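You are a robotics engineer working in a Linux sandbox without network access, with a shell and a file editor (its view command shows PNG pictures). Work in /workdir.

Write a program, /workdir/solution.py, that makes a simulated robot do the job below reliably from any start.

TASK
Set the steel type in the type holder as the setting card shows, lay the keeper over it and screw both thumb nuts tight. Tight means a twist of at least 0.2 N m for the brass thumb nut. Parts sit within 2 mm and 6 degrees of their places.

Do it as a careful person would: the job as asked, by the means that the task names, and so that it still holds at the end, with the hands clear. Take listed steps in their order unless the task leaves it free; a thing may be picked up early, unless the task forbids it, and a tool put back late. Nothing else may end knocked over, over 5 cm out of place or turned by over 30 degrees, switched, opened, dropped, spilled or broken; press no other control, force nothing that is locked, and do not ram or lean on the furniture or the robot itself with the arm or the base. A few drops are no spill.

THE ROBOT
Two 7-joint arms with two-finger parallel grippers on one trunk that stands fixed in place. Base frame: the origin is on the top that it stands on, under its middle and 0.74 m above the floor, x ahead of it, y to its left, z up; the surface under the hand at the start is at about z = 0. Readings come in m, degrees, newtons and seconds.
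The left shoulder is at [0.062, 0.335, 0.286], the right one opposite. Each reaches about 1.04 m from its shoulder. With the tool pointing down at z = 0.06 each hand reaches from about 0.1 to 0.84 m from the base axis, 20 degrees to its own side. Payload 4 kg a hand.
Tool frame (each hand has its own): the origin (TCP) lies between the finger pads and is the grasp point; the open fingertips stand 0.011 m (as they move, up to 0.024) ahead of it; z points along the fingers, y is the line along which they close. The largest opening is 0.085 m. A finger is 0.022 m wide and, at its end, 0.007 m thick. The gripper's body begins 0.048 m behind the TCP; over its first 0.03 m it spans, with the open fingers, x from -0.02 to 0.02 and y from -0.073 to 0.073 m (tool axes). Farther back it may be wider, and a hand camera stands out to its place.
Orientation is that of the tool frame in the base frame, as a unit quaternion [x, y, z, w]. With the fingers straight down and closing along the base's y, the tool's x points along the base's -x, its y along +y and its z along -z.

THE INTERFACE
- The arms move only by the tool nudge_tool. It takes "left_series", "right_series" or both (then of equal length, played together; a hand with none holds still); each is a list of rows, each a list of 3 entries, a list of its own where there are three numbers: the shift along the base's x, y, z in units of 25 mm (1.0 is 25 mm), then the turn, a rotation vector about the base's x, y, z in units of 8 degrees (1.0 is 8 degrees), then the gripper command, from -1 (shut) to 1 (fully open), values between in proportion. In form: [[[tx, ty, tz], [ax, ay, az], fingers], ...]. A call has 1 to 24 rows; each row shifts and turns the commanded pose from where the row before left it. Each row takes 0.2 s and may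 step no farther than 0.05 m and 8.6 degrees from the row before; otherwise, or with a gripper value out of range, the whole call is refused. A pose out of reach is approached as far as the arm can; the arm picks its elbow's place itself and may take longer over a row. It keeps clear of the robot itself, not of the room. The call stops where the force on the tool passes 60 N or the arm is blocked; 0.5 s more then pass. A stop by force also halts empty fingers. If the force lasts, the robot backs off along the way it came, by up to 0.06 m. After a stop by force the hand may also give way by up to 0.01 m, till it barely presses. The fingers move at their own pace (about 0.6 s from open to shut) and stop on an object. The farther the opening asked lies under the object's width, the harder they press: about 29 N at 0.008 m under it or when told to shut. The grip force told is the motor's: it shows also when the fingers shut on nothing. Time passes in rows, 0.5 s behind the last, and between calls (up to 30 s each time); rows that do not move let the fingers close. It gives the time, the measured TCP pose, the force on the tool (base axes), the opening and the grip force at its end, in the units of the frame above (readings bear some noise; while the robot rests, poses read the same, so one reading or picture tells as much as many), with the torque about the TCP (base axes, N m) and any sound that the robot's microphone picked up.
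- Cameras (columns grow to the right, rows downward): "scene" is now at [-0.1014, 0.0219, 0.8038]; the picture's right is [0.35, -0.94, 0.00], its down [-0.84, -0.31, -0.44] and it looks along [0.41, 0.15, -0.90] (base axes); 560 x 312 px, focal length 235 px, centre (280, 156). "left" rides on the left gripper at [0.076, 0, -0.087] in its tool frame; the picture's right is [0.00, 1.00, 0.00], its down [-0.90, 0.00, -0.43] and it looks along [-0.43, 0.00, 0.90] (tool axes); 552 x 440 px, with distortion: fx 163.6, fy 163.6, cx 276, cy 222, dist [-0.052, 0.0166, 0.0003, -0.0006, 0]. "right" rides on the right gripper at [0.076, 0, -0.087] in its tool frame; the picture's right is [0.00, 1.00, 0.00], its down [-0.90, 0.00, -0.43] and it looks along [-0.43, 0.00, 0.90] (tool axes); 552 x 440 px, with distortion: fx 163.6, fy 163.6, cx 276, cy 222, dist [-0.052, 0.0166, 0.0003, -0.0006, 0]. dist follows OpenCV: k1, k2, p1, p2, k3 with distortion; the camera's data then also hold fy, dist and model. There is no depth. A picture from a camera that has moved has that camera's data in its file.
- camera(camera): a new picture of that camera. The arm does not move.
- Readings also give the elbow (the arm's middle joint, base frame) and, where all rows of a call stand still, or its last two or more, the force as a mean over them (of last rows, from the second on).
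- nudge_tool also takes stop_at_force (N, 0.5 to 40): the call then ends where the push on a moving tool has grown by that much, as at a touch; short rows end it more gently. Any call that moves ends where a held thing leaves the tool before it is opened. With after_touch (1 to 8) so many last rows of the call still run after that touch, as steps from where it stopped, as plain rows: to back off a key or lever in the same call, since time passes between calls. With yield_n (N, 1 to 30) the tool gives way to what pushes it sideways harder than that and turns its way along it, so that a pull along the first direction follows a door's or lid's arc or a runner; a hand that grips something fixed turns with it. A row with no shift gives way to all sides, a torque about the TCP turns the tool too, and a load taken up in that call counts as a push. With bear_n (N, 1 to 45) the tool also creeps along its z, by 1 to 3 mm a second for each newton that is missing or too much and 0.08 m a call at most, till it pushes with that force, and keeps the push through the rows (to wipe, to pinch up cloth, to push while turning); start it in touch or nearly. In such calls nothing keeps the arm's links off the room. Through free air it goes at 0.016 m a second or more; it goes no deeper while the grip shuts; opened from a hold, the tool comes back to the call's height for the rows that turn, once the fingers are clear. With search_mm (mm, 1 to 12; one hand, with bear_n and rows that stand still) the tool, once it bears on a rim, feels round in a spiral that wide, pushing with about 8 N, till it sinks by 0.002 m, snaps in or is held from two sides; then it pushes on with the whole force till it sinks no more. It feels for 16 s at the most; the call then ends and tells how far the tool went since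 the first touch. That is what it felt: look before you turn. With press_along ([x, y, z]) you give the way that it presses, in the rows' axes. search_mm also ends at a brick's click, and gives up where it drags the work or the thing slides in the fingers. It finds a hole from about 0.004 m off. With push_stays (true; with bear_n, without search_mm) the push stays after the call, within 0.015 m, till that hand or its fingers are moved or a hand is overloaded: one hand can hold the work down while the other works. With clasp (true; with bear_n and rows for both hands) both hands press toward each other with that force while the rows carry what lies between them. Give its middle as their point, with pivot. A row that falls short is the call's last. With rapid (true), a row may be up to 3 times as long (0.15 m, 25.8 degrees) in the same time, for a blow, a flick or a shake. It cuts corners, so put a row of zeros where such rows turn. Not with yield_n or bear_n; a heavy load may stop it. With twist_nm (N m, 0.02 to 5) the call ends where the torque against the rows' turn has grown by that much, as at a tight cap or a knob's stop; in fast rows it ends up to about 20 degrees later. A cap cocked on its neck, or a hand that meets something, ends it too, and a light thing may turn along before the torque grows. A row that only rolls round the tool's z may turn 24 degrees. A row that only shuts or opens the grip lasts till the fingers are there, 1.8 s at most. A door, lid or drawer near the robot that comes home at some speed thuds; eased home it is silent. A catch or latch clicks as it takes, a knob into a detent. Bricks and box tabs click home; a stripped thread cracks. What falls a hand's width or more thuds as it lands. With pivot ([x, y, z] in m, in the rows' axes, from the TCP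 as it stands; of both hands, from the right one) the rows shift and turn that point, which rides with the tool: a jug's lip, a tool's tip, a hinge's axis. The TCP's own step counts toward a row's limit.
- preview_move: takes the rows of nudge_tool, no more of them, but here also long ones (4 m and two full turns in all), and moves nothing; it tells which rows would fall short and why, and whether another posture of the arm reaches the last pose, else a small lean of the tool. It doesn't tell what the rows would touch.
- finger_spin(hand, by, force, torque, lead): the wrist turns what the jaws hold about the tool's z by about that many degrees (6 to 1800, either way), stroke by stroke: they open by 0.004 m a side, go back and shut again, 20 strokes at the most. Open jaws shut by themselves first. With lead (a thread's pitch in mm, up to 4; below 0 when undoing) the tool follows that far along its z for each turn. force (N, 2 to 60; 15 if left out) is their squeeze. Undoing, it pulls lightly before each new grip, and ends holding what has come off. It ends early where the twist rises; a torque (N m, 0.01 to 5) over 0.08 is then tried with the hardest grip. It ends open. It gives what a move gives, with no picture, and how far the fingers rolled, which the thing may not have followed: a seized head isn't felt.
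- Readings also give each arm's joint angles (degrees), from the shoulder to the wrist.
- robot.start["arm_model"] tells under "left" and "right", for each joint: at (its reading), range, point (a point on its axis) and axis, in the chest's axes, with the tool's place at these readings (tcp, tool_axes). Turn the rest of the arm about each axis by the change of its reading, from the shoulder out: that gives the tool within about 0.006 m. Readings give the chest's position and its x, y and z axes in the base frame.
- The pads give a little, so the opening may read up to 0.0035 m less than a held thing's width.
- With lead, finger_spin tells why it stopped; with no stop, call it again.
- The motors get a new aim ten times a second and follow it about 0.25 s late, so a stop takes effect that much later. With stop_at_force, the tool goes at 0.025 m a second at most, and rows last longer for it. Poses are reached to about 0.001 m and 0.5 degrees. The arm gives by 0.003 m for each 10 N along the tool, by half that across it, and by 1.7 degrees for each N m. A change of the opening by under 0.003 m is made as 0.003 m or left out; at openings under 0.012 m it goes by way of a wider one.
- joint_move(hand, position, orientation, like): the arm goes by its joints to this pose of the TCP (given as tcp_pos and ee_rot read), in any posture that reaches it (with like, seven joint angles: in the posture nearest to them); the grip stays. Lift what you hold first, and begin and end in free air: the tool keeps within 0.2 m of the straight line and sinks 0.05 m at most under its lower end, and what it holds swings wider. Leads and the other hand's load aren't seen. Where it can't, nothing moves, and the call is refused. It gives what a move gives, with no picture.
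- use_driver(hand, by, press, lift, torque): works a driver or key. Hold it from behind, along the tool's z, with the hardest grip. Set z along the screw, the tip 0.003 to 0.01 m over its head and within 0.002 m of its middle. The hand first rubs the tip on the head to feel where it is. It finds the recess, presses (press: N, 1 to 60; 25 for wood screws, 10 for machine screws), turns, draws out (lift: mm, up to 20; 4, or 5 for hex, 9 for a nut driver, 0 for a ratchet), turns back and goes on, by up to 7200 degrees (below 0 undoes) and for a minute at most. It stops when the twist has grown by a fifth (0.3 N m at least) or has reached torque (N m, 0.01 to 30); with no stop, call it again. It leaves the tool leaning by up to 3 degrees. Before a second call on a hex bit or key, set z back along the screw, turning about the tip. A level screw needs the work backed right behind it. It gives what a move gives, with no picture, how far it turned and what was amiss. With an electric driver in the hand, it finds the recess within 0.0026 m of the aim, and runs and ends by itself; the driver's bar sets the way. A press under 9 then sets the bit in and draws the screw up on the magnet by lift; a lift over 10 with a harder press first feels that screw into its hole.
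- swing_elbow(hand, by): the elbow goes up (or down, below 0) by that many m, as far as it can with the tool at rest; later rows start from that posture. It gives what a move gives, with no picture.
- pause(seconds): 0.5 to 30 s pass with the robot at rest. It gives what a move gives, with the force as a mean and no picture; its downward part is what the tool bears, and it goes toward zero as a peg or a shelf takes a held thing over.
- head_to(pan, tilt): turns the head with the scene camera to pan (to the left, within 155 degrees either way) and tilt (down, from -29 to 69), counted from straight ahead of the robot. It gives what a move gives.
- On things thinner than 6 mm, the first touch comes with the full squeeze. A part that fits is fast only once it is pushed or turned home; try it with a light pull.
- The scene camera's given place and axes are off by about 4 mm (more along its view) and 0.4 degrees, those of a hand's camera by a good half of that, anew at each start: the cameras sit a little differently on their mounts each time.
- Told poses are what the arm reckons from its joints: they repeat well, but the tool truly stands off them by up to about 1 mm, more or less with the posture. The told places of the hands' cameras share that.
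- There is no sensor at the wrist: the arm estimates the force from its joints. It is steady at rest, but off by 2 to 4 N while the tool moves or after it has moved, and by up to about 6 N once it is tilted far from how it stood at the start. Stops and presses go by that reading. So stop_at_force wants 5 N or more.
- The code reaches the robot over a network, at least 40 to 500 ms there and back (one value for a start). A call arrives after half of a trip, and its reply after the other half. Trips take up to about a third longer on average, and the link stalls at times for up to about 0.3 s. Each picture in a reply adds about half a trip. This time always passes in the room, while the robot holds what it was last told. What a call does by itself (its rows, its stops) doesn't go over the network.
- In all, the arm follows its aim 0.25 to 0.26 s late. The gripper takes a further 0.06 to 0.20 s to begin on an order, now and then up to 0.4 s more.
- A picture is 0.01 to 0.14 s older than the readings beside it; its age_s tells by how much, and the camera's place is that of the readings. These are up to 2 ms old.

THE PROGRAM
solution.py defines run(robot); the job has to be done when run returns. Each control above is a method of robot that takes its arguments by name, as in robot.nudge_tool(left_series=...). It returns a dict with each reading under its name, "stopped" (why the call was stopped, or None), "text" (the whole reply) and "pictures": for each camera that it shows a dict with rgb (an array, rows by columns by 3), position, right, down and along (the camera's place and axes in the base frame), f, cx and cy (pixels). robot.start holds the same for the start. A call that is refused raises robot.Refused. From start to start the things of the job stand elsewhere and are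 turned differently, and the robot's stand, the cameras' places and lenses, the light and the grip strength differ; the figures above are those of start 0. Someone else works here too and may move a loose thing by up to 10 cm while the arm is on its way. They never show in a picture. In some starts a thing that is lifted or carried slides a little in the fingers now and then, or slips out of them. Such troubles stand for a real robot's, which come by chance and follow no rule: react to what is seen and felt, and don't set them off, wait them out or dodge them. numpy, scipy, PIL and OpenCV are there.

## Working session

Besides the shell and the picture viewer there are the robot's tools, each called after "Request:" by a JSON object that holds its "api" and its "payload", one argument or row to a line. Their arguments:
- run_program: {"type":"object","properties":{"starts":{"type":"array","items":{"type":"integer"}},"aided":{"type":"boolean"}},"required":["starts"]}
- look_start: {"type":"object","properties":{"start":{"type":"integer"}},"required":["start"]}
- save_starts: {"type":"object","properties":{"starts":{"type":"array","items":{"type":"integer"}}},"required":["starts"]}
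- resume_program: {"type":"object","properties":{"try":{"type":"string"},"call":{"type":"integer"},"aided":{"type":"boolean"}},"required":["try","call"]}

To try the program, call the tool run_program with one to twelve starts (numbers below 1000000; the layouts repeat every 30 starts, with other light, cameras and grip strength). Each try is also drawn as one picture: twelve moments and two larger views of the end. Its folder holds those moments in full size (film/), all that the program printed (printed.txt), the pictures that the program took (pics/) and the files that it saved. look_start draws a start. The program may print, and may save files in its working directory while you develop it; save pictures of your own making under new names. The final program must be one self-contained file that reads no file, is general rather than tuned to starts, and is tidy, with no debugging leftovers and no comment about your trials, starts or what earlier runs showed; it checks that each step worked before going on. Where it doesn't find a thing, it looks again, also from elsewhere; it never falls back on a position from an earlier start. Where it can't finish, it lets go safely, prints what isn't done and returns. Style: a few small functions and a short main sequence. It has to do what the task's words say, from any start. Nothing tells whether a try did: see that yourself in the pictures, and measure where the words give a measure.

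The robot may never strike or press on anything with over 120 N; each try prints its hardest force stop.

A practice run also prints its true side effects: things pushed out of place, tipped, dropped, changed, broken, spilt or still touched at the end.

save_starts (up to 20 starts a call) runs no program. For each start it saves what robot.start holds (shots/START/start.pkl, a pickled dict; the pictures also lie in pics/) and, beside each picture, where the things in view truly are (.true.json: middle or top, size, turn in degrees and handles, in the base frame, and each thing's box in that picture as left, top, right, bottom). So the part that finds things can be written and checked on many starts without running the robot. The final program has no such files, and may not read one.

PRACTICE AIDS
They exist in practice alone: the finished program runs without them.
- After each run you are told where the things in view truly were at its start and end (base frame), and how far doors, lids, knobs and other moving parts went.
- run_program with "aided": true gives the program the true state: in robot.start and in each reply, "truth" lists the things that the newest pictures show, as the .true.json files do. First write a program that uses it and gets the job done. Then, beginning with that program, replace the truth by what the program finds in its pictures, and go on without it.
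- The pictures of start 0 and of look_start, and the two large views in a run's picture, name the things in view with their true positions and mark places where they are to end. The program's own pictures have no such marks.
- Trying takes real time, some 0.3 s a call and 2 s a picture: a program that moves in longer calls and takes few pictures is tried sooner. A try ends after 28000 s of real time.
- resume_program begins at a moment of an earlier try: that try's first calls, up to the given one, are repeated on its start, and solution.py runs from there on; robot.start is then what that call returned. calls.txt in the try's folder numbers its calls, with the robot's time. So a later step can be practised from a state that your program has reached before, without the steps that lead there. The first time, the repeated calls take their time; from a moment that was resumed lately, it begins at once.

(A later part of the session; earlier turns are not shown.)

Request:
{"api": "run_program", "payload": {
  "starts": [3,5,9,11,19,20,22,28],
  "aided": true
}}

```text
start 3: the program ran to its end; ended at 1402 s after 663 calls; force stops 0; side effects: none; picture: runs/028_start3/film.png
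truly, at the start (base frame, m): figure seven type middle [0.116, 0.115, 0.025], turned -86.0 degrees; figure two type middle [0.177, 0.103, 0.025], turned -86.0 degrees; letter p type middle [0.181, 0.039, 0.025], turned -86.0 degrees; figure three type middle [0.193, -0.494, 0.025], turned -88.0 degrees; figure seven type middle [0.252, -0.476, 0.025], turned -88.0 degrees; figure four type middle [0.254, -0.54, 0.025], turned -88.0 degrees; type keeper middle [0.279, -0.194, 0.02], turned -79.0 degrees; brass thumb nut middle [0.284, -0.019, 0.008], turned -111.0 degrees; brass thumb nut middle [0.321, -0.351, 0.008], turned -121.0 degrees; type holder leaflet middle [0.49, -0.573, 0.133], turned -98.0 degrees; setting card middle [0.508, -0.058, 0.133], turned -101.0 degrees; letter f type middle [0.253, -0.508, 0.025], turned -88.0 degrees; keeper rest middle [0.279, -0.194, 0.009], turned -79.0 degrees; type block middle [0.223, -0.509, 0.008], turned -88.0 degrees; type holder middle [0.195, -0.22, 0.027], turned -90.0 degrees; letter r type middle [0.192, -0.462, 0.025], turned -88.0 degrees
truly, at the end (base frame, m): figure seven type middle [0.194, -0.246, 0.027], turned -89.0 degrees; dash type middle [0.194, -0.23, 0.027], turned -89.0 degrees; letter k type middle [0.193, -0.15, 0.027], turned -89.0 degrees; figure two type middle [0.194, -0.214, 0.027], turned -89.0 degrees; letter p type middle [0.195, -0.294, 0.027], turned -89.0 degrees; figure three type middle [0.193, -0.182, 0.027], turned -89.0 degrees; figure five type middle [0.194, -0.198, 0.027], turned -89.0 degrees; letter l type middle [0.194, -0.278, 0.027], turned -89.0 degrees; figure seven type middle [0.193, -0.166, 0.027], turned -89.0 degrees; figure four type middle [0.194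, -0.262, 0.027], turned -90.0 degrees; type keeper middle [0.194, -0.222, 0.039], turned -89.0 degrees; brass thumb nut middle [0.193, -0.116, 0.057], turned 32.0 degrees; brass thumb nut middle [0.321, -0.351, 0.008], turned -121.0 degrees; letter f type middle [0.253, -0.508, 0.025], turned -88.0 degrees; type block middle [0.223, -0.508, 0.008], turned -88.0 degrees; letter r type middle [0.192, -0.462, 0.025], turned -88.0 degrees
Stopped: a thumb nut can be neither tightened nor undone. Not done: screwing the thumb nuts tight.

start 5: the program ran to its end; ended at 459 s after 319 calls; force stops 0; side effects: none; picture: runs/028_start5/film.png
truly, at the start (base frame, m): figure seven type middle [0.205, 0.402, 0.025], turned -74.0 degrees; dash type middle [0.223, 0.34, 0.025], turned -74.0 degrees; letter k type middle [0.232, 0.31, 0.025], turned -74.0 degrees; figure two type middle [0.267, 0.403, 0.025], turned -74.0 degrees; letter p type middle [0.285, 0.342, 0.025], turned -74.0 degrees; figure three type middle [0.185, -0.128, 0.025], turned -126.0 degrees; figure five type middle [0.166, -0.154, 0.025], turned -126.0 degrees; letter l type middle [0.148, -0.18, 0.025], turned -126.0 degrees; figure seven type middle [0.243, -0.15, 0.025], turned -126.0 degrees; figure four type middle [0.206, -0.202, 0.025], turned -126.0 degrees; type keeper middle [0.343, 0.113, 0.02], turned -108.0 degrees; brass thumb nut middle [0.352, 0.297, 0.008], turned -90.0 degrees; brass thumb nut middle [0.341, -0.048, 0.008], turned -90.0 degrees; keeper rest middle [0.343, 0.113, 0.009], turned -108.0 degrees; type holder middle [0.245, 0.13, 0.027], turned -90.0 degrees; letter r type middle [0.204, -0.102, 0.025], turned -126.0 degrees
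truly, at the end (base frame, m): figure seven type middle [0.245, 0.106, 0.027], turned -90.0 degrees; dash type middle [0.245, 0.122, 0.027], turned -90.0 degrees; letter k type middle [0.245, 0.202, 0.027], turned -90.0 degrees; figure two type middle [0.245, 0.138, 0.027], turned -90.0 degrees; letter p type middle [0.286, 0.342, 0.025], turned -74.0 degrees; figure three type middle [0.185, -0.129, 0.025], turned -126.0 degrees; figure five type middle [0.166, -0.155, 0.025], turned -126.0 degrees; letter l type middle [0.148, -0.181, 0.025], turned -126.0 degrees; figure seven type middle [0.245, 0.186, 0.027], turned -90.0 degrees; figure four type middle [0.206, -0.202, 0.025], turned -126.0 degrees; type keeper middle [0.343, 0.113, 0.02], turned -108.0 degrees; brass thumb nut middle [0.352, 0.297, 0.008], turned -90.0 degrees; brass thumb nut middle [0.341, -0.048, 0.008], turned -90.0 degrees; outer plate middle [0.212, -0.807, 0.02], turned -90.0 degrees; push-on clip middle [0.267, -0.807, 0.019], turned -90.0 degrees; outer plate middle [0.322, -0.807, 0.02], turned -90.0 degrees
Stopped: the type is no longer where it was. Not done: setting the type, laying the keeper, screwing the thumb nuts tight.

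start 9: the program ran to its end; ended at 1349 s after 715 calls; force stops 0; side effects: none; picture: runs/028_start9/film.png
truly, at the start (base frame, m): figure seven type middle [0.185, 0.429, 0.025], turned -115.0 degrees; dash type middle [0.158, 0.371, 0.025], turned -115.0 degrees; letter k type middle [0.145, 0.342, 0.025], turned -115.0 degrees; figure two type middle [0.233, 0.389, 0.025], turned -115.0 degrees; letter p type middle [0.206, 0.331, 0.025], turned -115.0 degrees; figure three type middle [0.153, -0.156, 0.025], turned -77.0 degrees; figure five type middle [0.161, -0.187, 0.025], turned -77.0 degrees; letter l type middle [0.168, -0.218, 0.025], turned -77.0 degrees; figure seven type middle [0.208, -0.127, 0.025], turned -77.0 degrees; figure four type middle [0.223, -0.189, 0.025], turned -77.0 degrees; type keeper middle [0.282, 0.11, 0.02], turned -88.0 degrees; brass thumb nut middle [0.315, 0.349, 0.008], turned -56.0 degrees; brass thumb nut middle [0.298, -0.099, 0.008], turned -110.0 degrees; type holder leaflet middle [0.512, -0.198, 0.133], turned -87.0 degrees; keeper rest middle [0.282, 0.11, 0.009], turned -88.0 degrees; letter f type middle [0.215, -0.158, 0.025], turned -77.0 degrees
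truly, at the end (base frame, m): figure seven type middle [0.194, 0.106, 0.027], turned -91.0 degrees; dash type middle [0.194, 0.122, 0.027], turned -90.0 degrees; letter k type middle [0.195, 0.202, 0.027], turned -90.0 degrees; figure two type middle [0.194, 0.138, 0.027], turned -89.0 degrees; letter p type middle [0.194, 0.058, 0.027], turned -91.0 degrees; figure three type middle [0.195, 0.17, 0.027], turned -90.0 degrees; figure five type middle [0.194, 0.154, 0.027], turned -90.0 degrees; letter l type middle [0.194, 0.074, 0.027], turned -91.0 degrees; figure seven type middle [0.194, 0.186, 0.027], turned -91.0 degrees; figure four type middle [0.194, 0.09, 0.027], turned -90.0 degrees; type keeper middle [0.194, 0.13, 0.039], turned -91.0 degrees; brass thumb nut middle [0.193, 0.024, 0.049], turned 5.0 degrees; brass thumb nut middle [0.195, 0.236, 0.049], turned -53.0 degrees; outer plate middle [0.162, -0.807, 0.02], turned -90.0 degrees; push-on clip middle [0.217, -0.807, 0.019], turned -90.0 degrees; outer plate middle [0.272, -0.807, 0.02], turned -90.0 degrees
Stopped: the nut is no longer where it was. Not done: screwing the thumb nuts tight.

start 11: the program ran to its end; ended at 1723 s after 688 calls; force stops 0; side effects: none; picture: runs/028_start11/film.png
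truly, at the start (base frame, m): figure seven type middle [0.216, 0.573, 0.025], turned -106.0 degrees; dash type middle [0.198, 0.512, 0.025], turned -106.0 degrees; letter k type middle [0.189, 0.481, 0.025], turned -106.0 degrees; figure two type middle [0.269, 0.541, 0.025], turned -106.0 degrees; letter p type middle [0.251, 0.48, 0.025], turned -106.0 degrees; figure three type middle [0.187, -0.005, 0.025], turned -108.0 degrees; figure five type middle [0.177, -0.035, 0.025], turned -108.0 degrees; letter l type middle [0.167, -0.066, 0.025], turned -108.0 degrees; figure seven type middle [0.249, -0.008, 0.025], turned -108.0 degrees; figure four type middle [0.229, -0.069, 0.025], turned -108.0 degrees; type keeper middle [0.328, 0.216, 0.02], turned -80.0 degrees; brass thumb nut middle [0.289, 0.388, 0.008], turned -56.0 degrees; brass thumb nut middle [0.325, 0.03, 0.008], turned -107.0 degrees; setting card middle [0.527, 0.351, 0.133], turned -92.0 degrees; type holder leaflet middle [0.527, -0.122, 0.133], turned -96.0 degrees; figure one type middle [0.26, 0.51, 0.025], turned -106.0 degrees
truly, at the end (base frame, m): figure seven type middle [0.246, 0.286, 0.027], turned -90.0 degrees; dash type middle [0.245, 0.222, 0.027], turned -90.0 degrees; letter p type middle [0.245, 0.158, 0.027], turned -90.0 degrees; figure three type middle [0.246, 0.27, 0.027], turned -89.0 degrees; letter l type middle [0.245, 0.174, 0.027], turned -90.0 degrees; figure seven type middle [0.245, 0.206, 0.027], turned -91.0 degrees; figure four type middle [0.245, 0.19, 0.027], turned -90.0 degrees; type keeper middle [0.246, 0.23, 0.039], turned -90.0 degrees; brass thumb nut middle [0.245, 0.124, 0.049], turned 171.0 degrees; brass thumb nut middle [0.246, 0.336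, 0.049], turned -47.0 degrees; outer plate middle [0.212, -0.707, 0.02], turned -90.0 degrees; inner plate middle [0.212, -0.813, 0.02], turned -90.0 degrees; push-on clip middle [0.267, -0.707, 0.019], turned -90.0 degrees; inner plate middle [0.267, -0.813, 0.02], turned -90.0 degrees; plate board middle [0.295, -0.76, 0.011], turned -90.0 degrees; outer plate middle [0.322, -0.707, 0.02], turned -90.0 degrees

start 19: the program ran to its end; ended at 576 s after 463 calls; force stops 0; side effects: none; picture: runs/028_start19/film.png
truly, at the start (base frame, m): figure seven type middle [0.237, 0.441, 0.025], turned -102.0 degrees; dash type middle [0.224, 0.379, 0.025], turned -102.0 degrees; letter k type middle [0.217, 0.347, 0.025], turned -102.0 degrees; figure two type middle [0.293, 0.413, 0.025], turned -102.0 degrees; letter p type middle [0.279, 0.35, 0.025], turned -102.0 degrees; figure three type middle [0.142, -0.085, 0.025], turned -126.0 degrees; figure five type middle [0.124, -0.11, 0.025], turned -126.0 degrees; letter l type middle [0.105, -0.136, 0.025], turned -126.0 degrees; figure seven type middle [0.2, -0.107, 0.025], turned -126.0 degrees; figure four type middle [0.162, -0.159, 0.025], turned -126.0 degrees; type keeper middle [0.353, 0.117, 0.02], turned -91.0 degrees; brass thumb nut middle [0.382, 0.316, 0.008], turned -77.0 degrees; brass thumb nut middle [0.348, -0.054, 0.008], turned -114.0 degrees; keeper rest middle [0.353, 0.117, 0.009], turned -91.0 degrees; type holder middle [0.245, 0.13, 0.027], turned -90.0 degrees; letter r type middle [0.161, -0.059, 0.025], turned -126.0 degrees
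truly, at the end (base frame, m): figure seven type middle [0.245, 0.106, 0.027], turned -91.0 degrees; dash type middle [0.245, 0.122, 0.027], turned -90.0 degrees; letter k type middle [0.245, 0.202, 0.027], turned -90.0 degrees; figure two type middle [0.245, 0.138, 0.027], turned -90.0 degrees; letter p type middle [0.245, 0.058, 0.027], turned -90.0 degrees; figure three type middle [0.245, 0.17, 0.027], turned -90.0 degrees; figure five type middle [0.245, 0.154, 0.027], turned -90.0 degrees; letter l type middle [0.167, -0.073, 0.035], turned -111.0 degrees; figure seven type middle [0.245, 0.186, 0.027], turned -90.0 degrees; figure four type middle [0.245, 0.09, 0.027], turned -90.0 degrees; type keeper middle [0.353, 0.117, 0.02], turned -91.0 degrees; brass thumb nut middle [0.382, 0.316, 0.008], turned -77.0 degrees; brass thumb nut middle [0.348, -0.054, 0.008], turned -114.0 degrees; outer plate middle [0.212, -0.807, 0.02], turned -90.0 degrees; push-on clip middle [0.267, -0.807, 0.019], turned -90.0 degrees; outer plate middle [0.322, -0.807, 0.02], turned -90.0 degrees
Stopped: the left arm was stopped: None. Not done: setting the type, laying the keeper, screwing the thumb nuts tight.

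start 20: the program ran to its end; ended at 1359 s after 633 calls; force stops 0; side effects: none; picture: runs/028_start20/film.png
truly, at the start (base frame, m): figure seven type middle [0.183, 0.452, 0.025], turned -69.0 degrees; dash type middle [0.206, 0.392, 0.025], turned -69.0 degrees; letter k type middle [0.217, 0.362, 0.025], turned -69.0 degrees; figure two type middle [0.245, 0.458, 0.025], turned -69.0 degrees; letter p type middle [0.267, 0.398, 0.025], turned -69.0 degrees; figure three type middle [0.193, -0.091, 0.025], turned -73.0 degrees; figure five type middle [0.202, -0.122, 0.025], turned -73.0 degrees; letter l type middle [0.211, -0.153, 0.025], turned -73.0 degrees; figure seven type middle [0.246, -0.059, 0.025], turned -73.0 degrees; figure four type middle [0.264, -0.12, 0.025], turned -73.0 degrees; type keeper middle [0.401, 0.176, 0.02], turned -90.0 degrees; brass thumb nut middle [0.358, 0.381, 0.008], turned -106.0 degrees; brass thumb nut middle [0.356, -0.059, 0.008], turned -81.0 degrees; keeper rest middle [0.401, 0.176, 0.009], turned -90.0 degrees; type holder middle [0.295, 0.18, 0.027], turned -90.0 degrees; letter f type middle [0.255, -0.089, 0.025], turned -73.0 degrees
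truly, at the end (base frame, m): figure seven type middle [0.291, 0.155, 0.027], turned -91.0 degrees; dash type middle [0.292, 0.171, 0.027], turned -91.0 degrees; figure two type middle [0.292, 0.187, 0.027], turned -91.0 degrees; letter p type middle [0.291, 0.108, 0.027], turned -91.0 degrees; figure three type middle [0.292, 0.219, 0.027], turned -91.0 degrees; figure five type middle [0.292, 0.203, 0.027], turned -91.0 degrees; letter l type middle [0.291, 0.123, 0.027], turned -90.0 degrees; figure seven type middle [0.293, 0.235, 0.027], turned -91.0 degrees; figure four type middle [0.291, 0.139, 0.027], turned -91.0 degrees; type keeper middle [0.292, 0.18, 0.039], turned -91.0 degrees; brass thumb nut middle [0.29, 0.073, 0.049], turned -164.0 degrees; brass thumb nut middle [0.293, 0.285, 0.049], turned -62.0 degrees; type holder middle [0.292, 0.179, 0.027], turned -91.0 degrees; keeper rest middle [0.401, 0.176, 0.009], turned -90.0 degrees; setting card middle [0.565, 0.298, 0.133], turned -95.0 degrees; type block middle [0.228, 0.418, 0.008], turned -69.0 degrees
Stopped: the left arm was stopped: None. Not done: screwing the thumb nuts tight.
The hand could not be withdrawn: the left arm was stopped: None.

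start 22: the program ran to its end; ended at 361 s after 223 calls; force stops 0; side effects: none; picture: runs/028_start22/film.png
truly, at the start (base frame, m): figure seven type middle [0.141, 0.078, 0.025], turned -60.0 degrees; dash type middle [0.173, 0.022, 0.025], turned -60.0 degrees; letter k type middle [0.189, -0.005, 0.025], turned -60.0 degrees; figure two type middle [0.201, 0.094, 0.025], turned -60.0 degrees; letter p type middle [0.233, 0.039, 0.025], turned -60.0 degrees; figure three type middle [0.218, -0.445, 0.025], turned -56.0 degrees; figure five type middle [0.236, -0.472, 0.025], turned -56.0 degrees; letter l type middle [0.253, -0.498, 0.025], turned -56.0 degrees; figure seven type middle [0.258, -0.398, 0.025], turned -56.0 degrees; figure four type middle [0.294, -0.452, 0.025], turned -56.0 degrees; type keeper middle [0.379, -0.172, 0.02], turned -108.0 degrees; brass thumb nut middle [0.38, 0.035, 0.008], turned -108.0 degrees; brass thumb nut middle [0.413, -0.348, 0.008], turned -107.0 degrees; setting card middle [0.588, -0.014, 0.133], turned -94.0 degrees; type holder leaflet middle [0.565, -0.497, 0.133], turned -93.0 degrees; figure one type middle [0.217, 0.066, 0.025], turned -60.0 degrees
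truly, at the end (base frame, m): figure seven type middle [0.245, -0.114, 0.027], turned -90.0 degrees; dash type middle [0.173, 0.022, 0.025], turned -60.0 degrees; letter k type middle [0.189, -0.005, 0.025], turned -60.0 degrees; figure two type middle [0.201, 0.094, 0.025], turned -60.0 degrees; letter p type middle [0.233, 0.039, 0.025], turned -60.0 degrees; figure three type middle [0.218, -0.445, 0.025], turned -56.0 degrees; figure five type middle [0.289, -0.047, 0.006], turned 91.0 degrees; letter l type middle [0.253, -0.498, 0.025], turned -56.0 degrees; figure seven type middle [0.258, -0.398, 0.025], turned -56.0 degrees; figure four type middle [0.294, -0.452, 0.025], turned -56.0 degrees; type keeper middle [0.379, -0.172, 0.02], turned -108.0 degrees; brass thumb nut middle [0.38, 0.035, 0.008], turned -108.0 degrees; brass thumb nut middle [0.413, -0.348, 0.008], turned -107.0 degrees; letter r type middle [0.2, -0.419, 0.025], turned -56.0 degrees; type block middle [0.251, -0.442, 0.008], turned -56.0 degrees; letter f type middle [0.276, -0.425, 0.025], turned -56.0 degrees
Stopped: the left arm was stopped: None. Not done: setting the type, laying the keeper, screwing the thumb nuts tight.

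start 28: the program ran to its end; ended at 1125 s after 604 calls; force stops 0; side effects: none; picture: runs/028_start28/film.png
truly, at the start (base frame, m): figure seven type middle [0.181, 0.435, 0.025], turned -76.0 degrees; dash type middle [0.196, 0.373, 0.025], turned -76.0 degrees; letter k type middle [0.204, 0.342, 0.025], turned -76.0 degrees; figure two type middle [0.243, 0.434, 0.025], turned -76.0 degrees; letter p type middle [0.258, 0.372, 0.025], turned -76.0 degrees; figure three type middle [0.174, -0.056, 0.025], turned -71.0 degrees; figure five type middle [0.184, -0.086, 0.025], turned -71.0 degrees; letter l type middle [0.194, -0.116, 0.025], turned -71.0 degrees; figure seven type middle [0.225, -0.021, 0.025], turned -71.0 degrees; figure four type middle [0.246, -0.082, 0.025], turned -71.0 degrees; type keeper middle [0.395, 0.171, 0.02], turned -91.0 degrees; brass thumb nut middle [0.35, 0.401, 0.008], turned -106.0 degrees; brass thumb nut middle [0.327, -0.005, 0.008], turned -116.0 degrees; letter f type middle [0.236, -0.052, 0.025], turned -71.0 degrees; figure one type middle [0.251, 0.403, 0.025], turned -76.0 degrees; setting card middle [0.601, 0.319, 0.133], turned -80.0 degrees
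truly, at the end (base frame, m): figure seven type middle [0.292, 0.157, 0.027], turned -91.0 degrees; dash type middle [0.293, 0.173, 0.027], turned -91.0 degrees; letter k type middle [0.294, 0.253, 0.027], turned -91.0 degrees; figure two type middle [0.293, 0.189, 0.027], turned -91.0 degrees; letter p type middle [0.291, 0.109, 0.027], turned -91.0 degrees; figure three type middle [0.293, 0.221, 0.027], turned -91.0 degrees; figure five type middle [0.293, 0.205, 0.027], turned -91.0 degrees; letter l type middle [0.292, 0.125, 0.027], turned -92.0 degrees; figure seven type middle [0.294, 0.237, 0.027], turned -91.0 degrees; figure four type middle [0.292, 0.141, 0.027], turned -91.0 degrees; type keeper middle [0.292, 0.18, 0.039], turned -91.0 degrees; brass thumb nut middle [0.29, 0.075, 0.049], turned -104.0 degrees; brass thumb nut middle [0.295, 0.287, 0.049], turned 6.0 degrees; type holder middle [0.293, 0.181, 0.027], turned -91.0 degrees; keeper rest middle [0.394, 0.172, 0.009], turned -91.0 degrees; letter r type middle [0.163, -0.025, 0.025], turned -71.0 degrees
Stopped: the left arm was stopped: None. Not done: screwing the thumb nuts tight.
The hand could not be withdrawn: the left arm was stopped: None.
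```

```bash
cd /workdir; for s in 3 5 9 11 19 20 22 28; do echo "=== $s"; grep -E "TROUBLE|SHORT|STOP|SOUND" runs/028_start$s/log.txt | cut -c1-420 | head -14; done
```

```text
=== 3
[195s 167]     # 113 nudge_tool STOP stopped in row 6 (right hand): the force on the tool changed by as much as was asked; the commanded pose now l
[628s 631] TROUBLE the nut in the hand and the keeper cannot be made out call 497
[638s 643]     # 505 nudge_tool STOP stopped in row 7 (left hand): the force on the tool changed by as much as was asked; the commanded pose now li
[639s 644]     # 506 nudge_tool STOP stopped in row 3 (left hand): the force on the tool changed by as much as was asked; the commanded pose now li
[675s 683]     # 542 nudge_tool STOP stopped in row 5 (left hand): the force on the tool changed by as much as was asked; the commanded pose now li
[676s 685]     # 543 nudge_tool STOP stopped in row 4 (left hand): the force on the tool changed by as much as was asked; the commanded pose now li
[684s 698]     # 544 nudge_tool STOP stopped in row 2 (left hand): it sank and bears again, or is held from two sides; the commanded pose is now th
[970s 1045]     # 618 finger_spin STOP the twist at the wrist rose to the torque asked for
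[1014s 1099]     # 636 finger_spin STOP the twist at the wrist rose to the torque asked for
=== 5
[198s 168]     # 124 nudge_tool STOP stopped in row 6 (right hand): the force on the tool changed by as much as was asked; the commanded pose now l
[200s 170]     # 125 nudge_tool STOP stopped in row 4 (right hand): the force on the tool changed by as much as was asked; the commanded pose now l
[235s 206]     # 156 nudge_tool STOP stopped in row 6 (right hand): the force on the tool changed by as much as was asked; the commanded pose now l
[273s 242]     # 190 nudge_tool STOP stopped in row 6 (right hand): the force on the tool changed by as much as was asked; the commanded pose now l
[307s 280]     # 220 nudge_tool STOP stopped in row 6 (right hand): the force on the tool changed by as much as was asked; the commanded pose now l
[327s 302]     # 237 nudge_tool STOP stopped in row 3 (right hand): the held thing left the tool; the commanded pose is now the measured one
[327s 302] TROUBLE a part slipped out of the fingers call 237
[343s 318] TROUBLE the type is no longer where it was call 248
[359s 336] TROUBLE the type is no longer where it was call 259
[376s 351] TROUBLE the type is no longer where it was call 270
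[392s 367] TROUBLE the type is no longer where it was call 281
[408s 384] TROUBLE the type is no longer where it was call 292
[425s 400] TROUBLE the type is no longer where it was call 303
[441s 417] TROUBLE the type is no longer where it was call 314
=== 9
[159s 131]     # 91 nudge_tool STOP stopped in row 5 (right hand): the force on the tool changed by as much as was asked; the commanded pose now l
[160s 133]     # 92 nudge_tool STOP stopped in row 4 (right hand): the force on the tool changed by as much as was asked; the commanded pose now l
[164s 138]     # 93 nudge_tool STOP stopped in row 2 (right hand): it sank and bears again, or is held from two sides; the commanded pose is now t
[258s 230] TROUBLE the type in the hand and the holder cannot be made out call 181
[274s 245]     # 190 nudge_tool STOP stopped in row 6 (right hand): the force on the tool changed by as much as was asked; the commanded pose now l
[275s 246]     # 191 nudge_tool STOP stopped in row 3 (right hand): the force on the tool changed by as much as was asked; the commanded pose now l
[405s 388]     # 288 nudge_tool STOP stopped in row 4 (left hand): the force on the tool changed by as much as was asked; the commanded pose now li
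[406s 389]     # 289 nudge_tool STOP stopped in row 3 (left hand): the force on the tool changed by as much as was asked; the commanded pose now li
[411s 397]     # 290 nudge_tool STOP stopped in row 2 (left hand): it sank and bears again, or is held from two sides; the commanded pose is now th
[459s 446]     # 321 nudge_tool STOP stopped in row 5 (right hand): the force on the tool changed by as much as was asked; the commanded pose now l
[550s 544]     # 389 nudge_tool STOP stopped in row 6 (left hand): the force on the tool changed by as much as was asked; the commanded pose now li
[739s 721]     # 534 nudge_tool STOP stopped in row 5 (right hand): the force on the tool changed by as much as was asked; the commanded pose now l
[741s 723]     # 535 nudge_tool STOP stopped in row 3 (right hand): the force on the tool changed by as much as was asked; the commanded pose now l
[915s 933]     # 538 finger_spin STOP the twist at the wrist rose to the torque asked for
=== 11
[297s 261]     SHORT left travel park rows 30 pose [   0.3     0.63    0.28 -101.2     0.41] q [-46.1  12.5   6.8  98.2  -1.4  69.  -25.6] elbow [0.12 0.4  0.7 ] ["left joints allow a turn about the tool's z of: [210.0, -160.0]"]
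[297s 261] TROUBLE the left arm was stopped: None call 196
[470s 450]     # 325 nudge_tool STOP stopped in row 7 (left hand): the force on the tool changed by as much as was asked; the commanded pose now li
[471s 452]     # 326 nudge_tool STOP stopped in row 2 (left hand): the force on the tool changed by as much as was asked; the commanded pose now li
[475s 457] TROUBLE a piece of type does not stand in its pocket call 330
[698s 684]     # 506 nudge_tool STOP stopped in row 7 (left hand): the force on the tool changed by as much as was asked; the commanded pose now li
[700s 686]     # 507 nudge_tool STOP stopped in row 3 (left hand): the force on the tool changed by as much as was asked; the commanded pose now li
[750s 727]     # 537 nudge_tool STOP stopped in row 7 (right hand): the force on the tool changed by as much as was asked; the commanded pose now l
[752s 729]     # 538 nudge_tool STOP stopped in row 3 (right hand): the force on the tool changed by as much as was asked; the commanded pose now l
[928s 960]     # 541 finger_spin STOP the twist at the wrist rose to the torque asked for
[1153s 1293]     # 545 finger_spin STOP it has come off its thread and is still held
[1153s 1293] TROUBLE a thumb nut does not come tight call 545
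[1164s 1309]     # 554 nudge_tool STOP stopped in row 6 (right hand): the force on the tool changed by as much as was asked; the commanded pose now l
[1166s 1311]     # 555 nudge_tool STOP stopped in row 3 (right hand): the force on the tool changed by as much as was asked; the commanded pose now l
=== 19
[136s 115]     # 89 nudge_tool STOP stopped in row 6 (right hand): the force on the tool changed by as much as was asked; the commanded pose now l
[137s 116]     # 90 nudge_tool STOP stopped in row 4 (right hand): the force on the tool changed by as much as was asked; the commanded pose now l
[140s 121]     # 91 nudge_tool STOP stopped in row 2 (right hand): it sank and bears again, or is held from two sides; the commanded pose is now t
[167s 150]     # 120 nudge_tool STOP stopped in row 6 (right hand): the force on the tool changed by as much as was asked; the commanded pose now l
[410s 416]     # 335 nudge_tool STOP stopped in row 6 (left hand): the force on the tool changed by as much as was asked; the commanded pose now li
[411s 419]     # 336 nudge_tool STOP stopped in row 2 (left hand): the force on the tool changed by as much as was asked; the commanded pose now li
[441s 454]     # 365 nudge_tool STOP stopped in row 6 (left hand): the force on the tool changed by as much as was asked; the commanded pose now li
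[443s 456]     # 366 nudge_tool STOP stopped in row 2 (left hand): the force on the tool changed by as much as was asked; the commanded pose now li
[462s 477]     # 385 nudge_tool STOP stopped in row 6 (left hand): the held thing left the tool; the commanded pose is now the measured one
[462s 477] TROUBLE a part slipped out of the fingers call 385
[476s 492] TROUBLE the type is no longer where it was call 396
[491s 504] TROUBLE the type is no longer where it was call 407
[506s 516] TROUBLE the type is no longer where it was call 418
[521s 528] TROUBLE the type is no longer where it was call 429
=== 20
[176s 141]     # 87 nudge_tool STOP stopped in row 7 (right hand): the force on the tool changed by as much as was asked; the commanded pose now l
[263s 221]     # 149 nudge_tool STOP stopped in row 6 (right hand): the force on the tool changed by as much as was asked; the commanded pose now l
[507s 471]     # 308 nudge_tool STOP stopped in row 5 (left hand): the force on the tool changed by as much as was asked; the commanded pose now li
[508s 473]     # 309 nudge_tool STOP stopped in row 3 (left hand): the force on the tool changed by as much as was asked; the commanded pose now li
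[512s 478]     # 310 nudge_tool STOP stopped in row 2 (left hand): it sank and bears again, or is held from two sides; the commanded pose is now th
[567s 535]     # 345 nudge_tool STOP stopped in row 7 (left hand): the force on the tool changed by as much as was asked; the commanded pose now li
[618s 581]     # 379 nudge_tool STOP stopped in row 5 (left hand): the force on the tool changed by as much as was asked; the commanded pose now li
[620s 583]     # 380 nudge_tool STOP stopped in row 3 (left hand): the force on the tool changed by as much as was asked; the commanded pose now li
[623s 587]     # 381 nudge_tool STOP stopped in row 2 (left hand): it sank and bears again, or is held from two sides; the commanded pose is now th
[805s 747]     # 494 nudge_tool STOP stopped in row 7 (right hand): the force on the tool changed by as much as was asked; the commanded pose now l
[807s 750]     # 495 nudge_tool STOP stopped in row 3 (right hand): the force on the tool changed by as much as was asked; the commanded pose now l
[998s 991]     # 511 finger_spin STOP the twist at the wrist rose to the torque asked for
[1026s 1030]     # 522 nudge_tool STOP stopped in row 3 (right hand): the torque grew by the amount asked; the commanded pose is now the measured one
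[1106s 1117]     # 575 nudge_tool STOP stopped in row 6 (left hand): the force on the tool changed by as much as was asked; the commanded pose now li
=== 22
[163s 133]     # 92 nudge_tool STOP stopped in row 6 (right hand): the force on the tool changed by as much as was asked; the commanded pose now l
[164s 135]     # 93 nudge_tool STOP stopped in row 3 (right hand): the force on the tool changed by as much as was asked; the commanded pose now l
[168s 139]     # 94 nudge_tool STOP stopped in row 2 (right hand): it sank and bears again, or is held from two sides; the commanded pose is now t
[192s 160]     # 112 nudge_tool STOP stopped in row 21 (right hand): the held thing left the tool; the commanded pose is now the measured one
[192s 160] TROUBLE a part slipped out of the fingers call 112
[261s 225] TROUBLE the type is no longer where it was call 156
[276s 240] TROUBLE the type is no longer where it was call 167
[291s 256] TROUBLE the type is no longer where it was call 178
[306s 274] TROUBLE the type is no longer where it was call 189
[321s 290] TROUBLE the type is no longer where it was call 200
[336s 307] TROUBLE the type is no longer where it was call 211
[349s 323]     SHORT left approach new rows 16 pose [ 0.29 -0.08  0.18 89.27 -3.16] q [56.4 30.9 -9.  89.7  6.8 62.6 23.2] elbow [0.18 0.15 0.65] ["left joints allow a turn about the tool's z of: [200.0, -260.0]"]
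[349s 323] TROUBLE the left arm was stopped: None call 219
=== 28
[142s 121]     # 89 nudge_tool STOP stopped in row 6 (right hand): the force on the tool changed by as much as was asked; the commanded pose now l
[143s 123]     # 90 nudge_tool STOP stopped in row 4 (right hand): the force on the tool changed by as much as was asked; the commanded pose now l
[147s 127]     # 91 nudge_tool STOP stopped in row 2 (right hand): it sank and bears again, or is held from two sides; the commanded pose is now t
[472s 487]     # 396 nudge_tool STOP stopped in row 5 (left hand): the force on the tool changed by as much as was asked; the commanded pose now li
[473s 488]     # 397 nudge_tool STOP stopped in row 3 (left hand): the force on the tool changed by as much as was asked; the commanded pose now li
[477s 495]     # 398 nudge_tool STOP stopped in row 2 (left hand): it sank and bears again, or is held from two sides; the commanded pose is now th
[588s 597]     # 486 nudge_tool STOP stopped in row 6 (right hand): the force on the tool changed by as much as was asked; the commanded pose now l
[773s 846]     # 490 finger_spin STOP the twist at the wrist rose to the torque asked for
[799s 879]     # 501 nudge_tool STOP stopped in row 3 (right hand): the torque grew by the amount asked; the commanded pose is now the measured one
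[857s 943]     # 551 nudge_tool STOP stopped in row 6 (left hand): the force on the tool changed by as much as was asked; the commanded pose now li
[859s 946]     # 552 nudge_tool STOP stopped in row 3 (left hand): the force on the tool changed by as much as was asked; the commanded pose now li
[1070s 1244]     # 556 finger_spin STOP the twist at the wrist rose to the torque asked for
[1092s 1268]     SHORT left resists_twist new rows 49 pose [   0.29    0.08    0.07 -127.79    0.26] q [   8.7   98.  -116.5  123.6   81.6  116.7  175.4] elbow [0.47 0.28 0.23] ['left hand out of reach, approached as far as the arm can: row 1 (row 1: joint 6, 7 at its end (1 is at the shoulder); short by 0.001 m and 7.0 degrees)', "left joints allow a turn about the tool's z of: [0.0, -360.0]"]
[1092s 1268] TROUBLE the left arm was stopped: None call 570
```

```bash
cd /workdir && for s in 3 9 19 20 28; do echo "=== $s"; awk '/TROUBLE|SHORT|spin|resists|tighten/' runs/028_start$s/log.txt | cut -c1-330 | tail -22; done
```

```text
=== 3
[628s 631] TROUBLE the nut in the hand and the keeper cannot be made out call 497
[749s 772]     # 545 spin [192.6, -116.4, 67.8] 0.042 ['fingers rolled: 1020.0']
[769s 791]   resists False turned 38
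[800s 826]     # 564 spin [192.7, -116.1, 68.7] 0.0416 ['fingers rolled: 322.0']
[819s 844]   resists False turned 38
[861s 891]     # 583 spin [193.0, -115.8, 69.0] 0.0412 ['fingers rolled: 350.0']
[884s 916]   resists False turned 38
[914s 963]     # 601 spin [193.4, -116.3, 68.7] 0.0412 ['fingers rolled: 293.0']
[935s 991]   resists False turned 38
[970s 1045]     # 618 finger_spin STOP the twist at the wrist rose to the torque asked for
[970s 1045]     # 618 spin [192.7, -116.2, 69.3] 0.0416 ['fingers rolled: 169.0', 'stopped: the twist at the wrist rose to the torque asked for']
[993s 1072]   resists False turned 38
[1014s 1099]     # 636 finger_spin STOP the twist at the wrist rose to the torque asked for
[1014s 1099]     # 636 spin [195.5, -114.1, 69.3] 0.0416 ['fingers rolled: 2.0', 'stopped: the twist at the wrist rose to the torque asked for']
[1036s 1127]   resists False turned 38
[1036s 1127]   tighten False 41.5
[1102s 1222]     # 654 spin [193.3, -115.8, 72.9] 0.0416 ['fingers rolled: -850.0']
[1178s 1317]     # 655 spin [193.2, -115.7, 75.8] 0.0416 ['fingers rolled: -840.0']
[1250s 1410]     # 656 spin [193.2, -116.7, 78.3] 0.0416 ['fingers rolled: -720.0']
[1327s 1504]     # 657 spin [192.7, -115.9, 80.2] 0.0416 ['fingers rolled: -720.0']
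[1389s 1586]     # 658 spin [192.5, -115.7, 82.0] 0.0416 ['fingers rolled: -540.0']
=== 9
[258s 230] TROUBLE the type in the hand and the holder cannot be made out call 181
[806s 798]     # 536 spin [194.9, 235.3, 73.0] 0.0416 ['fingers rolled: 1000.0']
[878s 884]     # 537 spin [195.7, 236.5, 69.5] 0.0412 ['fingers rolled: 900.0']
[915s 933]     # 538 finger_spin STOP the twist at the wrist rose to the torque asked for
[915s 933]     # 538 spin [194.9, 235.5, 68.1] 0.0416 ['fingers rolled: 270.0', 'stopped: the twist at the wrist rose to the torque asked for']
[946s 980]   resists True turned -1
[946s 980]   tighten True 41.3
[1072s 1144]     # 593 spin [194.8, 23.5, 74.5] 0.0412 ['fingers rolled: 1030.0']
[1144s 1240]     # 594 spin [195.1, 23.1, 71.0] 0.0412 ['fingers rolled: 910.0']
[1180s 1285]     # 595 finger_spin STOP the twist at the wrist rose to the torque asked for
[1180s 1285]     # 595 spin [194.5, 23.0, 69.8] 0.0416 ['fingers rolled: 218.0', 'stopped: the twist at the wrist rose to the torque asked for']
[1202s 1310]     SHORT left resists_twist new rows 49 pose [   0.19    0.03    0.07 -148.67    0.42] q [  27.7   98.  -117.   125.1   80.4  117.   175.5] elbow [0.44 0.15 0.23] ['left hand out of reach, approached as far as the arm can: row 1 (row 1: joint 6, 7 at its end (1 is at the shoulder); short by 0.001 m and 7.0 degrees)
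[1202s 1310] TROUBLE the left arm was stopped: None call 608
[1259s 1357] TROUBLE the nut is no longer where it was call 638
[1274s 1370] TROUBLE the nut is no longer where it was call 650
[1286s 1381] TROUBLE the nut is no longer where it was call 662
[1298s 1392] TROUBLE the nut is no longer where it was call 674
[1310s 1402] TROUBLE the nut is no longer where it was call 686
[1322s 1413] TROUBLE the nut is no longer where it was call 698
[1334s 1424] TROUBLE the nut is no longer where it was call 710
=== 19
[462s 477] TROUBLE a part slipped out of the fingers call 385
[476s 492] TROUBLE the type is no longer where it was call 396
[491s 504] TROUBLE the type is no longer where it was call 407
[506s 516] TROUBLE the type is no longer where it was call 418
[521s 528] TROUBLE the type is no longer where it was call 429
[536s 539] TROUBLE the type is no longer where it was call 440
[551s 550] TROUBLE the type is no longer where it was call 451
[564s 560]     SHORT left approach new rows 19 pose [ 0.19 -0.05  0.17 62.71 -7.48] q [ 56.5  28.9 -27.  101.   19.6  60.7  25.1] elbow [0.18 0.17 0.66] ["left joints allow a turn about the tool's z of: [200.0, -250.0]"]
[564s 560] TROUBLE the left arm was stopped: None call 459
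=== 20
[1173s 1210]     # 577 spin [293.6, 73.1, 74.6] 0.0416 ['fingers rolled: 1030.0']
[1246s 1301]     # 578 spin [293.9, 72.2, 72.9] 0.0416 ['fingers rolled: 910.0']
[1285s 1352]     # 579 finger_spin STOP the twist at the wrist rose to the torque asked for
[1285s 1352]     # 579 spin [293.8, 72.2, 73.0] 0.042 ['fingers rolled: 233.0', 'stopped: the twist at the wrist rose to the torque asked for']
[1310s 1380]     SHORT left resists_twist new rows 49 pose [   0.29    0.08    0.07 -128.05    0.36] q [   8.8   97.9 -116.6  123.3   81.5  116.9  175.8] elbow [0.47 0.28 0.23] ['left hand out of reach, approached as far as the arm can: row 1 (row 1: joint 6, 7 at its end (1 is at the shoulder); short by 0.001 m and 7.0 degrees)
[1310s 1380] TROUBLE the left arm was stopped: None call 593
[1334s 1398]     SHORT left travel park rows 34 pose [   0.32    0.18    0.15 -120.1     0.14] q [  -8.1   86.8 -127.   125.1   64.1  117.5  175.6] elbow [0.47 0.4  0.31] ['left hand out of reach, approached as far as the arm can: row 8 (row 8: joint 6, 7 at its end (1 is at the shoulder); short by 0.013 m and 0.0 degrees)', "le
[1334s 1398] TROUBLE the left arm was stopped: None call 613
[1338s 1400]     SHORT left travel park rows 27 pose [   0.32    0.18    0.16 -119.59    0.34] q [  -8.2   86.6 -127.   125.1   64.   117.5  175.3] elbow [0.47 0.41 0.32] ['left hand out of reach, approached as far as the arm can: row 1 (row 1: joint 6, 7 at its end (1 is at the shoulder); short by 0.02 m and 0.0 degrees)', "lef
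[1338s 1400] TROUBLE the left arm was stopped: None call 616
[1342s 1403]     SHORT left travel park rows 27 pose [   0.32    0.18    0.16 -119.59    0.34] q [  -8.6   86.5 -127.2  125.2   63.8  117.6  175.4] elbow [0.47 0.41 0.32] ['left hand out of reach, approached as far as the arm can: row 1 (row 1: joint 6, 7 at its end (1 is at the shoulder); short by 0.02 m and 1.0 degrees)', "lef
[1342s 1403] TROUBLE the left arm was stopped: None call 619
[1345s 1405]     SHORT left travel park rows 27 pose [   0.32    0.18    0.16 -119.08    0.34] q [  -8.8   86.4 -127.2  125.1   63.7  117.6  175.2] elbow [0.47 0.41 0.32] ['left hand out of reach, approached as far as the arm can: row 1 (row 1: joint 6, 7 at its end (1 is at the shoulder); short by 0.02 m and 1.0 degrees)', "lef
[1345s 1405] TROUBLE the left arm was stopped: None call 622
[1349s 1408]     SHORT left travel park rows 27 pose [   0.32    0.18    0.16 -119.08    0.34] q [  -9.2   86.5 -127.4  125.2   63.6  117.7  175.4] elbow [0.47 0.41 0.32] ['left hand out of reach, approached as far as the arm can: row 1 (row 1: joint 6, 7 at its end (1 is at the shoulder); short by 0.02 m and 1.0 degrees)', "lef
[1349s 1408] TROUBLE the left arm was stopped: None call 625
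[1352s 1411]     SHORT left travel park rows 27 pose [   0.32    0.19    0.16 -118.66    0.47] q [  -9.3   86.2 -127.4  125.3   63.5  117.7  175.1] elbow [0.47 0.41 0.32] ['left hand out of reach, approached as far as the arm can: row 1 (row 1: joint 6, 7 at its end (1 is at the shoulder); short by 0.02 m and 1.0 degrees)', "lef
[1352s 1411] TROUBLE the left arm was stopped: None call 628
[1356s 1413]     SHORT left travel park rows 27 pose [   0.32    0.19    0.16 -118.66    0.47] q [  -9.7   86.2 -127.6  125.3   63.4  117.8  175.3] elbow [0.47 0.42 0.32] ['left hand out of reach, approached as far as the arm can: row 1 (row 1: joint 6, 7 at its end (1 is at the shoulder); short by 0.02 m and 1.0 degrees)', "lef
[1356s 1413] TROUBLE the left arm was stopped: None call 631
[1359s 1415]     SHORT left travel park rows 27 pose [   0.32    0.19    0.16 -118.25    0.47] q [  -9.9   86.1 -127.6  125.2   63.3  117.8  175.1] elbow [0.47 0.42 0.32] ['left hand out of reach, approached as far as the arm can: row 1 (row 1: joint 6, 7 at its end (1 is at the shoulder); short by 0.02 m and 1.0 degrees)', "lef
[1359s 1415] TROUBLE the left arm was stopped: None call 633
=== 28
[996s 1136]     # 554 spin [294.0, 74.3, 69.9] 0.0417 ['fingers rolled: 910.0']
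[1050s 1215]     # 555 spin [293.9, 74.7, 69.7] 0.0417 ['fingers rolled: 390.0']
[1070s 1244]     # 556 finger_spin STOP the twist at the wrist rose to the torque asked for
[1070s 1244]     # 556 spin [293.7, 74.7, 69.4] 0.0417 ['fingers rolled: 1.0', 'stopped: the twist at the wrist rose to the torque asked for']
[1092s 1268]     SHORT left resists_twist new rows 49 pose [   0.29    0.08    0.07 -127.79    0.26] q [   8.7   98.  -116.5  123.6   81.6  116.7  175.4] elbow [0.47 0.28 0.23] ['left hand out of reach, approached as far as the arm can: row 1 (row 1: joint 6, 7 at its end (1 is at the shoulder); short by 0.001 m and 7.0 degrees)
[1092s 1268] TROUBLE the left arm was stopped: None call 570
[1107s 1281]     SHORT left travel park rows 34 pose [   0.27    0.14    0.14 -135.95    0.21] q [   5.    89.2 -126.8  128.9   64.4  117.5  175.5] elbow [0.48 0.31 0.3 ] ['left hand out of reach, approached as far as the arm can: row 5 (row 5: joint 6, 7 at its end (1 is at the shoulder); short by 0.015 m and 1.0 degrees)', "le
[1107s 1281] TROUBLE the left arm was stopped: None call 584
[1110s 1283]     SHORT left travel park rows 30 pose [   0.27    0.14    0.14 -135.48    0.27] q [   4.6   89.1 -126.9  128.9   64.2  117.5  175.4] elbow [0.48 0.31 0.3 ] ['left hand out of reach, approached as far as the arm can: row 1 (row 1: joint 6, 7 at its end (1 is at the shoulder); short by 0.018 m and 1.0 degrees)', "le
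[1110s 1283] TROUBLE the left arm was stopped: None call 587
[1112s 1285]     SHORT left travel park rows 30 pose [   0.27    0.14    0.14 -135.48    0.27] q [   4.3   89.1 -127.   129.    64.1  117.6  175.6] elbow [0.48 0.31 0.3 ] ['left hand out of reach, approached as far as the arm can: row 1 (row 1: joint 6, 7 at its end (1 is at the shoulder); short by 0.019 m and 1.0 degrees)', "le
[1112s 1285] TROUBLE the left arm was stopped: None call 590
[1115s 1287]     SHORT left travel park rows 30 pose [   0.27    0.14    0.14 -134.97    0.42] q [   3.9   89.  -127.1  128.9   64.   117.7  175.5] elbow [0.48 0.32 0.3 ] ['left hand out of reach, approached as far as the arm can: row 1 (row 1: joint 6, 7 at its end (1 is at the shoulder); short by 0.019 m and 1.0 degrees)', "le
[1115s 1287] TROUBLE the left arm was stopped: None call 593
[1117s 1289]     SHORT left travel park rows 30 pose [   0.27    0.14    0.14 -134.97    0.27] q [   3.7   89.  -127.3  128.9   63.8  117.8  175.6] elbow [0.48 0.32 0.3 ] ['left hand out of reach, approached as far as the arm can: row 1 (row 1: joint 6, 7 at its end (1 is at the shoulder); short by 0.019 m and 1.0 degrees)', "le
[1117s 1289] TROUBLE the left arm was stopped: None call 596
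[1120s 1291]     SHORT left travel park rows 30 pose [   0.27    0.14    0.14 -134.46    0.8 ] q [   3.6   88.5 -127.2  129.1   63.7  117.7  175. ] elbow [0.48 0.32 0.3 ] ['left hand out of reach, approached as far as the arm can: row 1 (row 1: joint 6, 7 at its end (1 is at the shoulder); short by 0.019 m and 1.0 degrees)', "le
[1120s 1291] TROUBLE the left arm was stopped: None call 599
[1122s 1294]     SHORT left travel park rows 30 pose [   0.27    0.15    0.14 -134.46    0.8 ] q [   3.2   88.6 -127.4  129.3   63.5  117.8  175.2] elbow [0.48 0.32 0.3 ] ['left hand out of reach, approached as far as the arm can: row 1 (row 1: joint 6, 7 at its end (1 is at the shoulder); short by 0.019 m and 1.0 degrees)', "le
[1122s 1294] TROUBLE the left arm was stopped: None call 602
[1125s 1295]     SHORT left travel park rows 30 pose [   0.27    0.15    0.14 -133.95    0.8 ] q [   2.9   88.4 -127.5  129.1   63.3  117.8  175.1] elbow [0.48 0.32 0.3 ] ['left hand out of reach, approached as far as the arm can: row 1 (row 1: joint 6, 7 at its end (1 is at the shoulder); short by 0.019 m and 1.0 degrees)', "le
[1125s 1295] TROUBLE the left arm was stopped: None call 604
```

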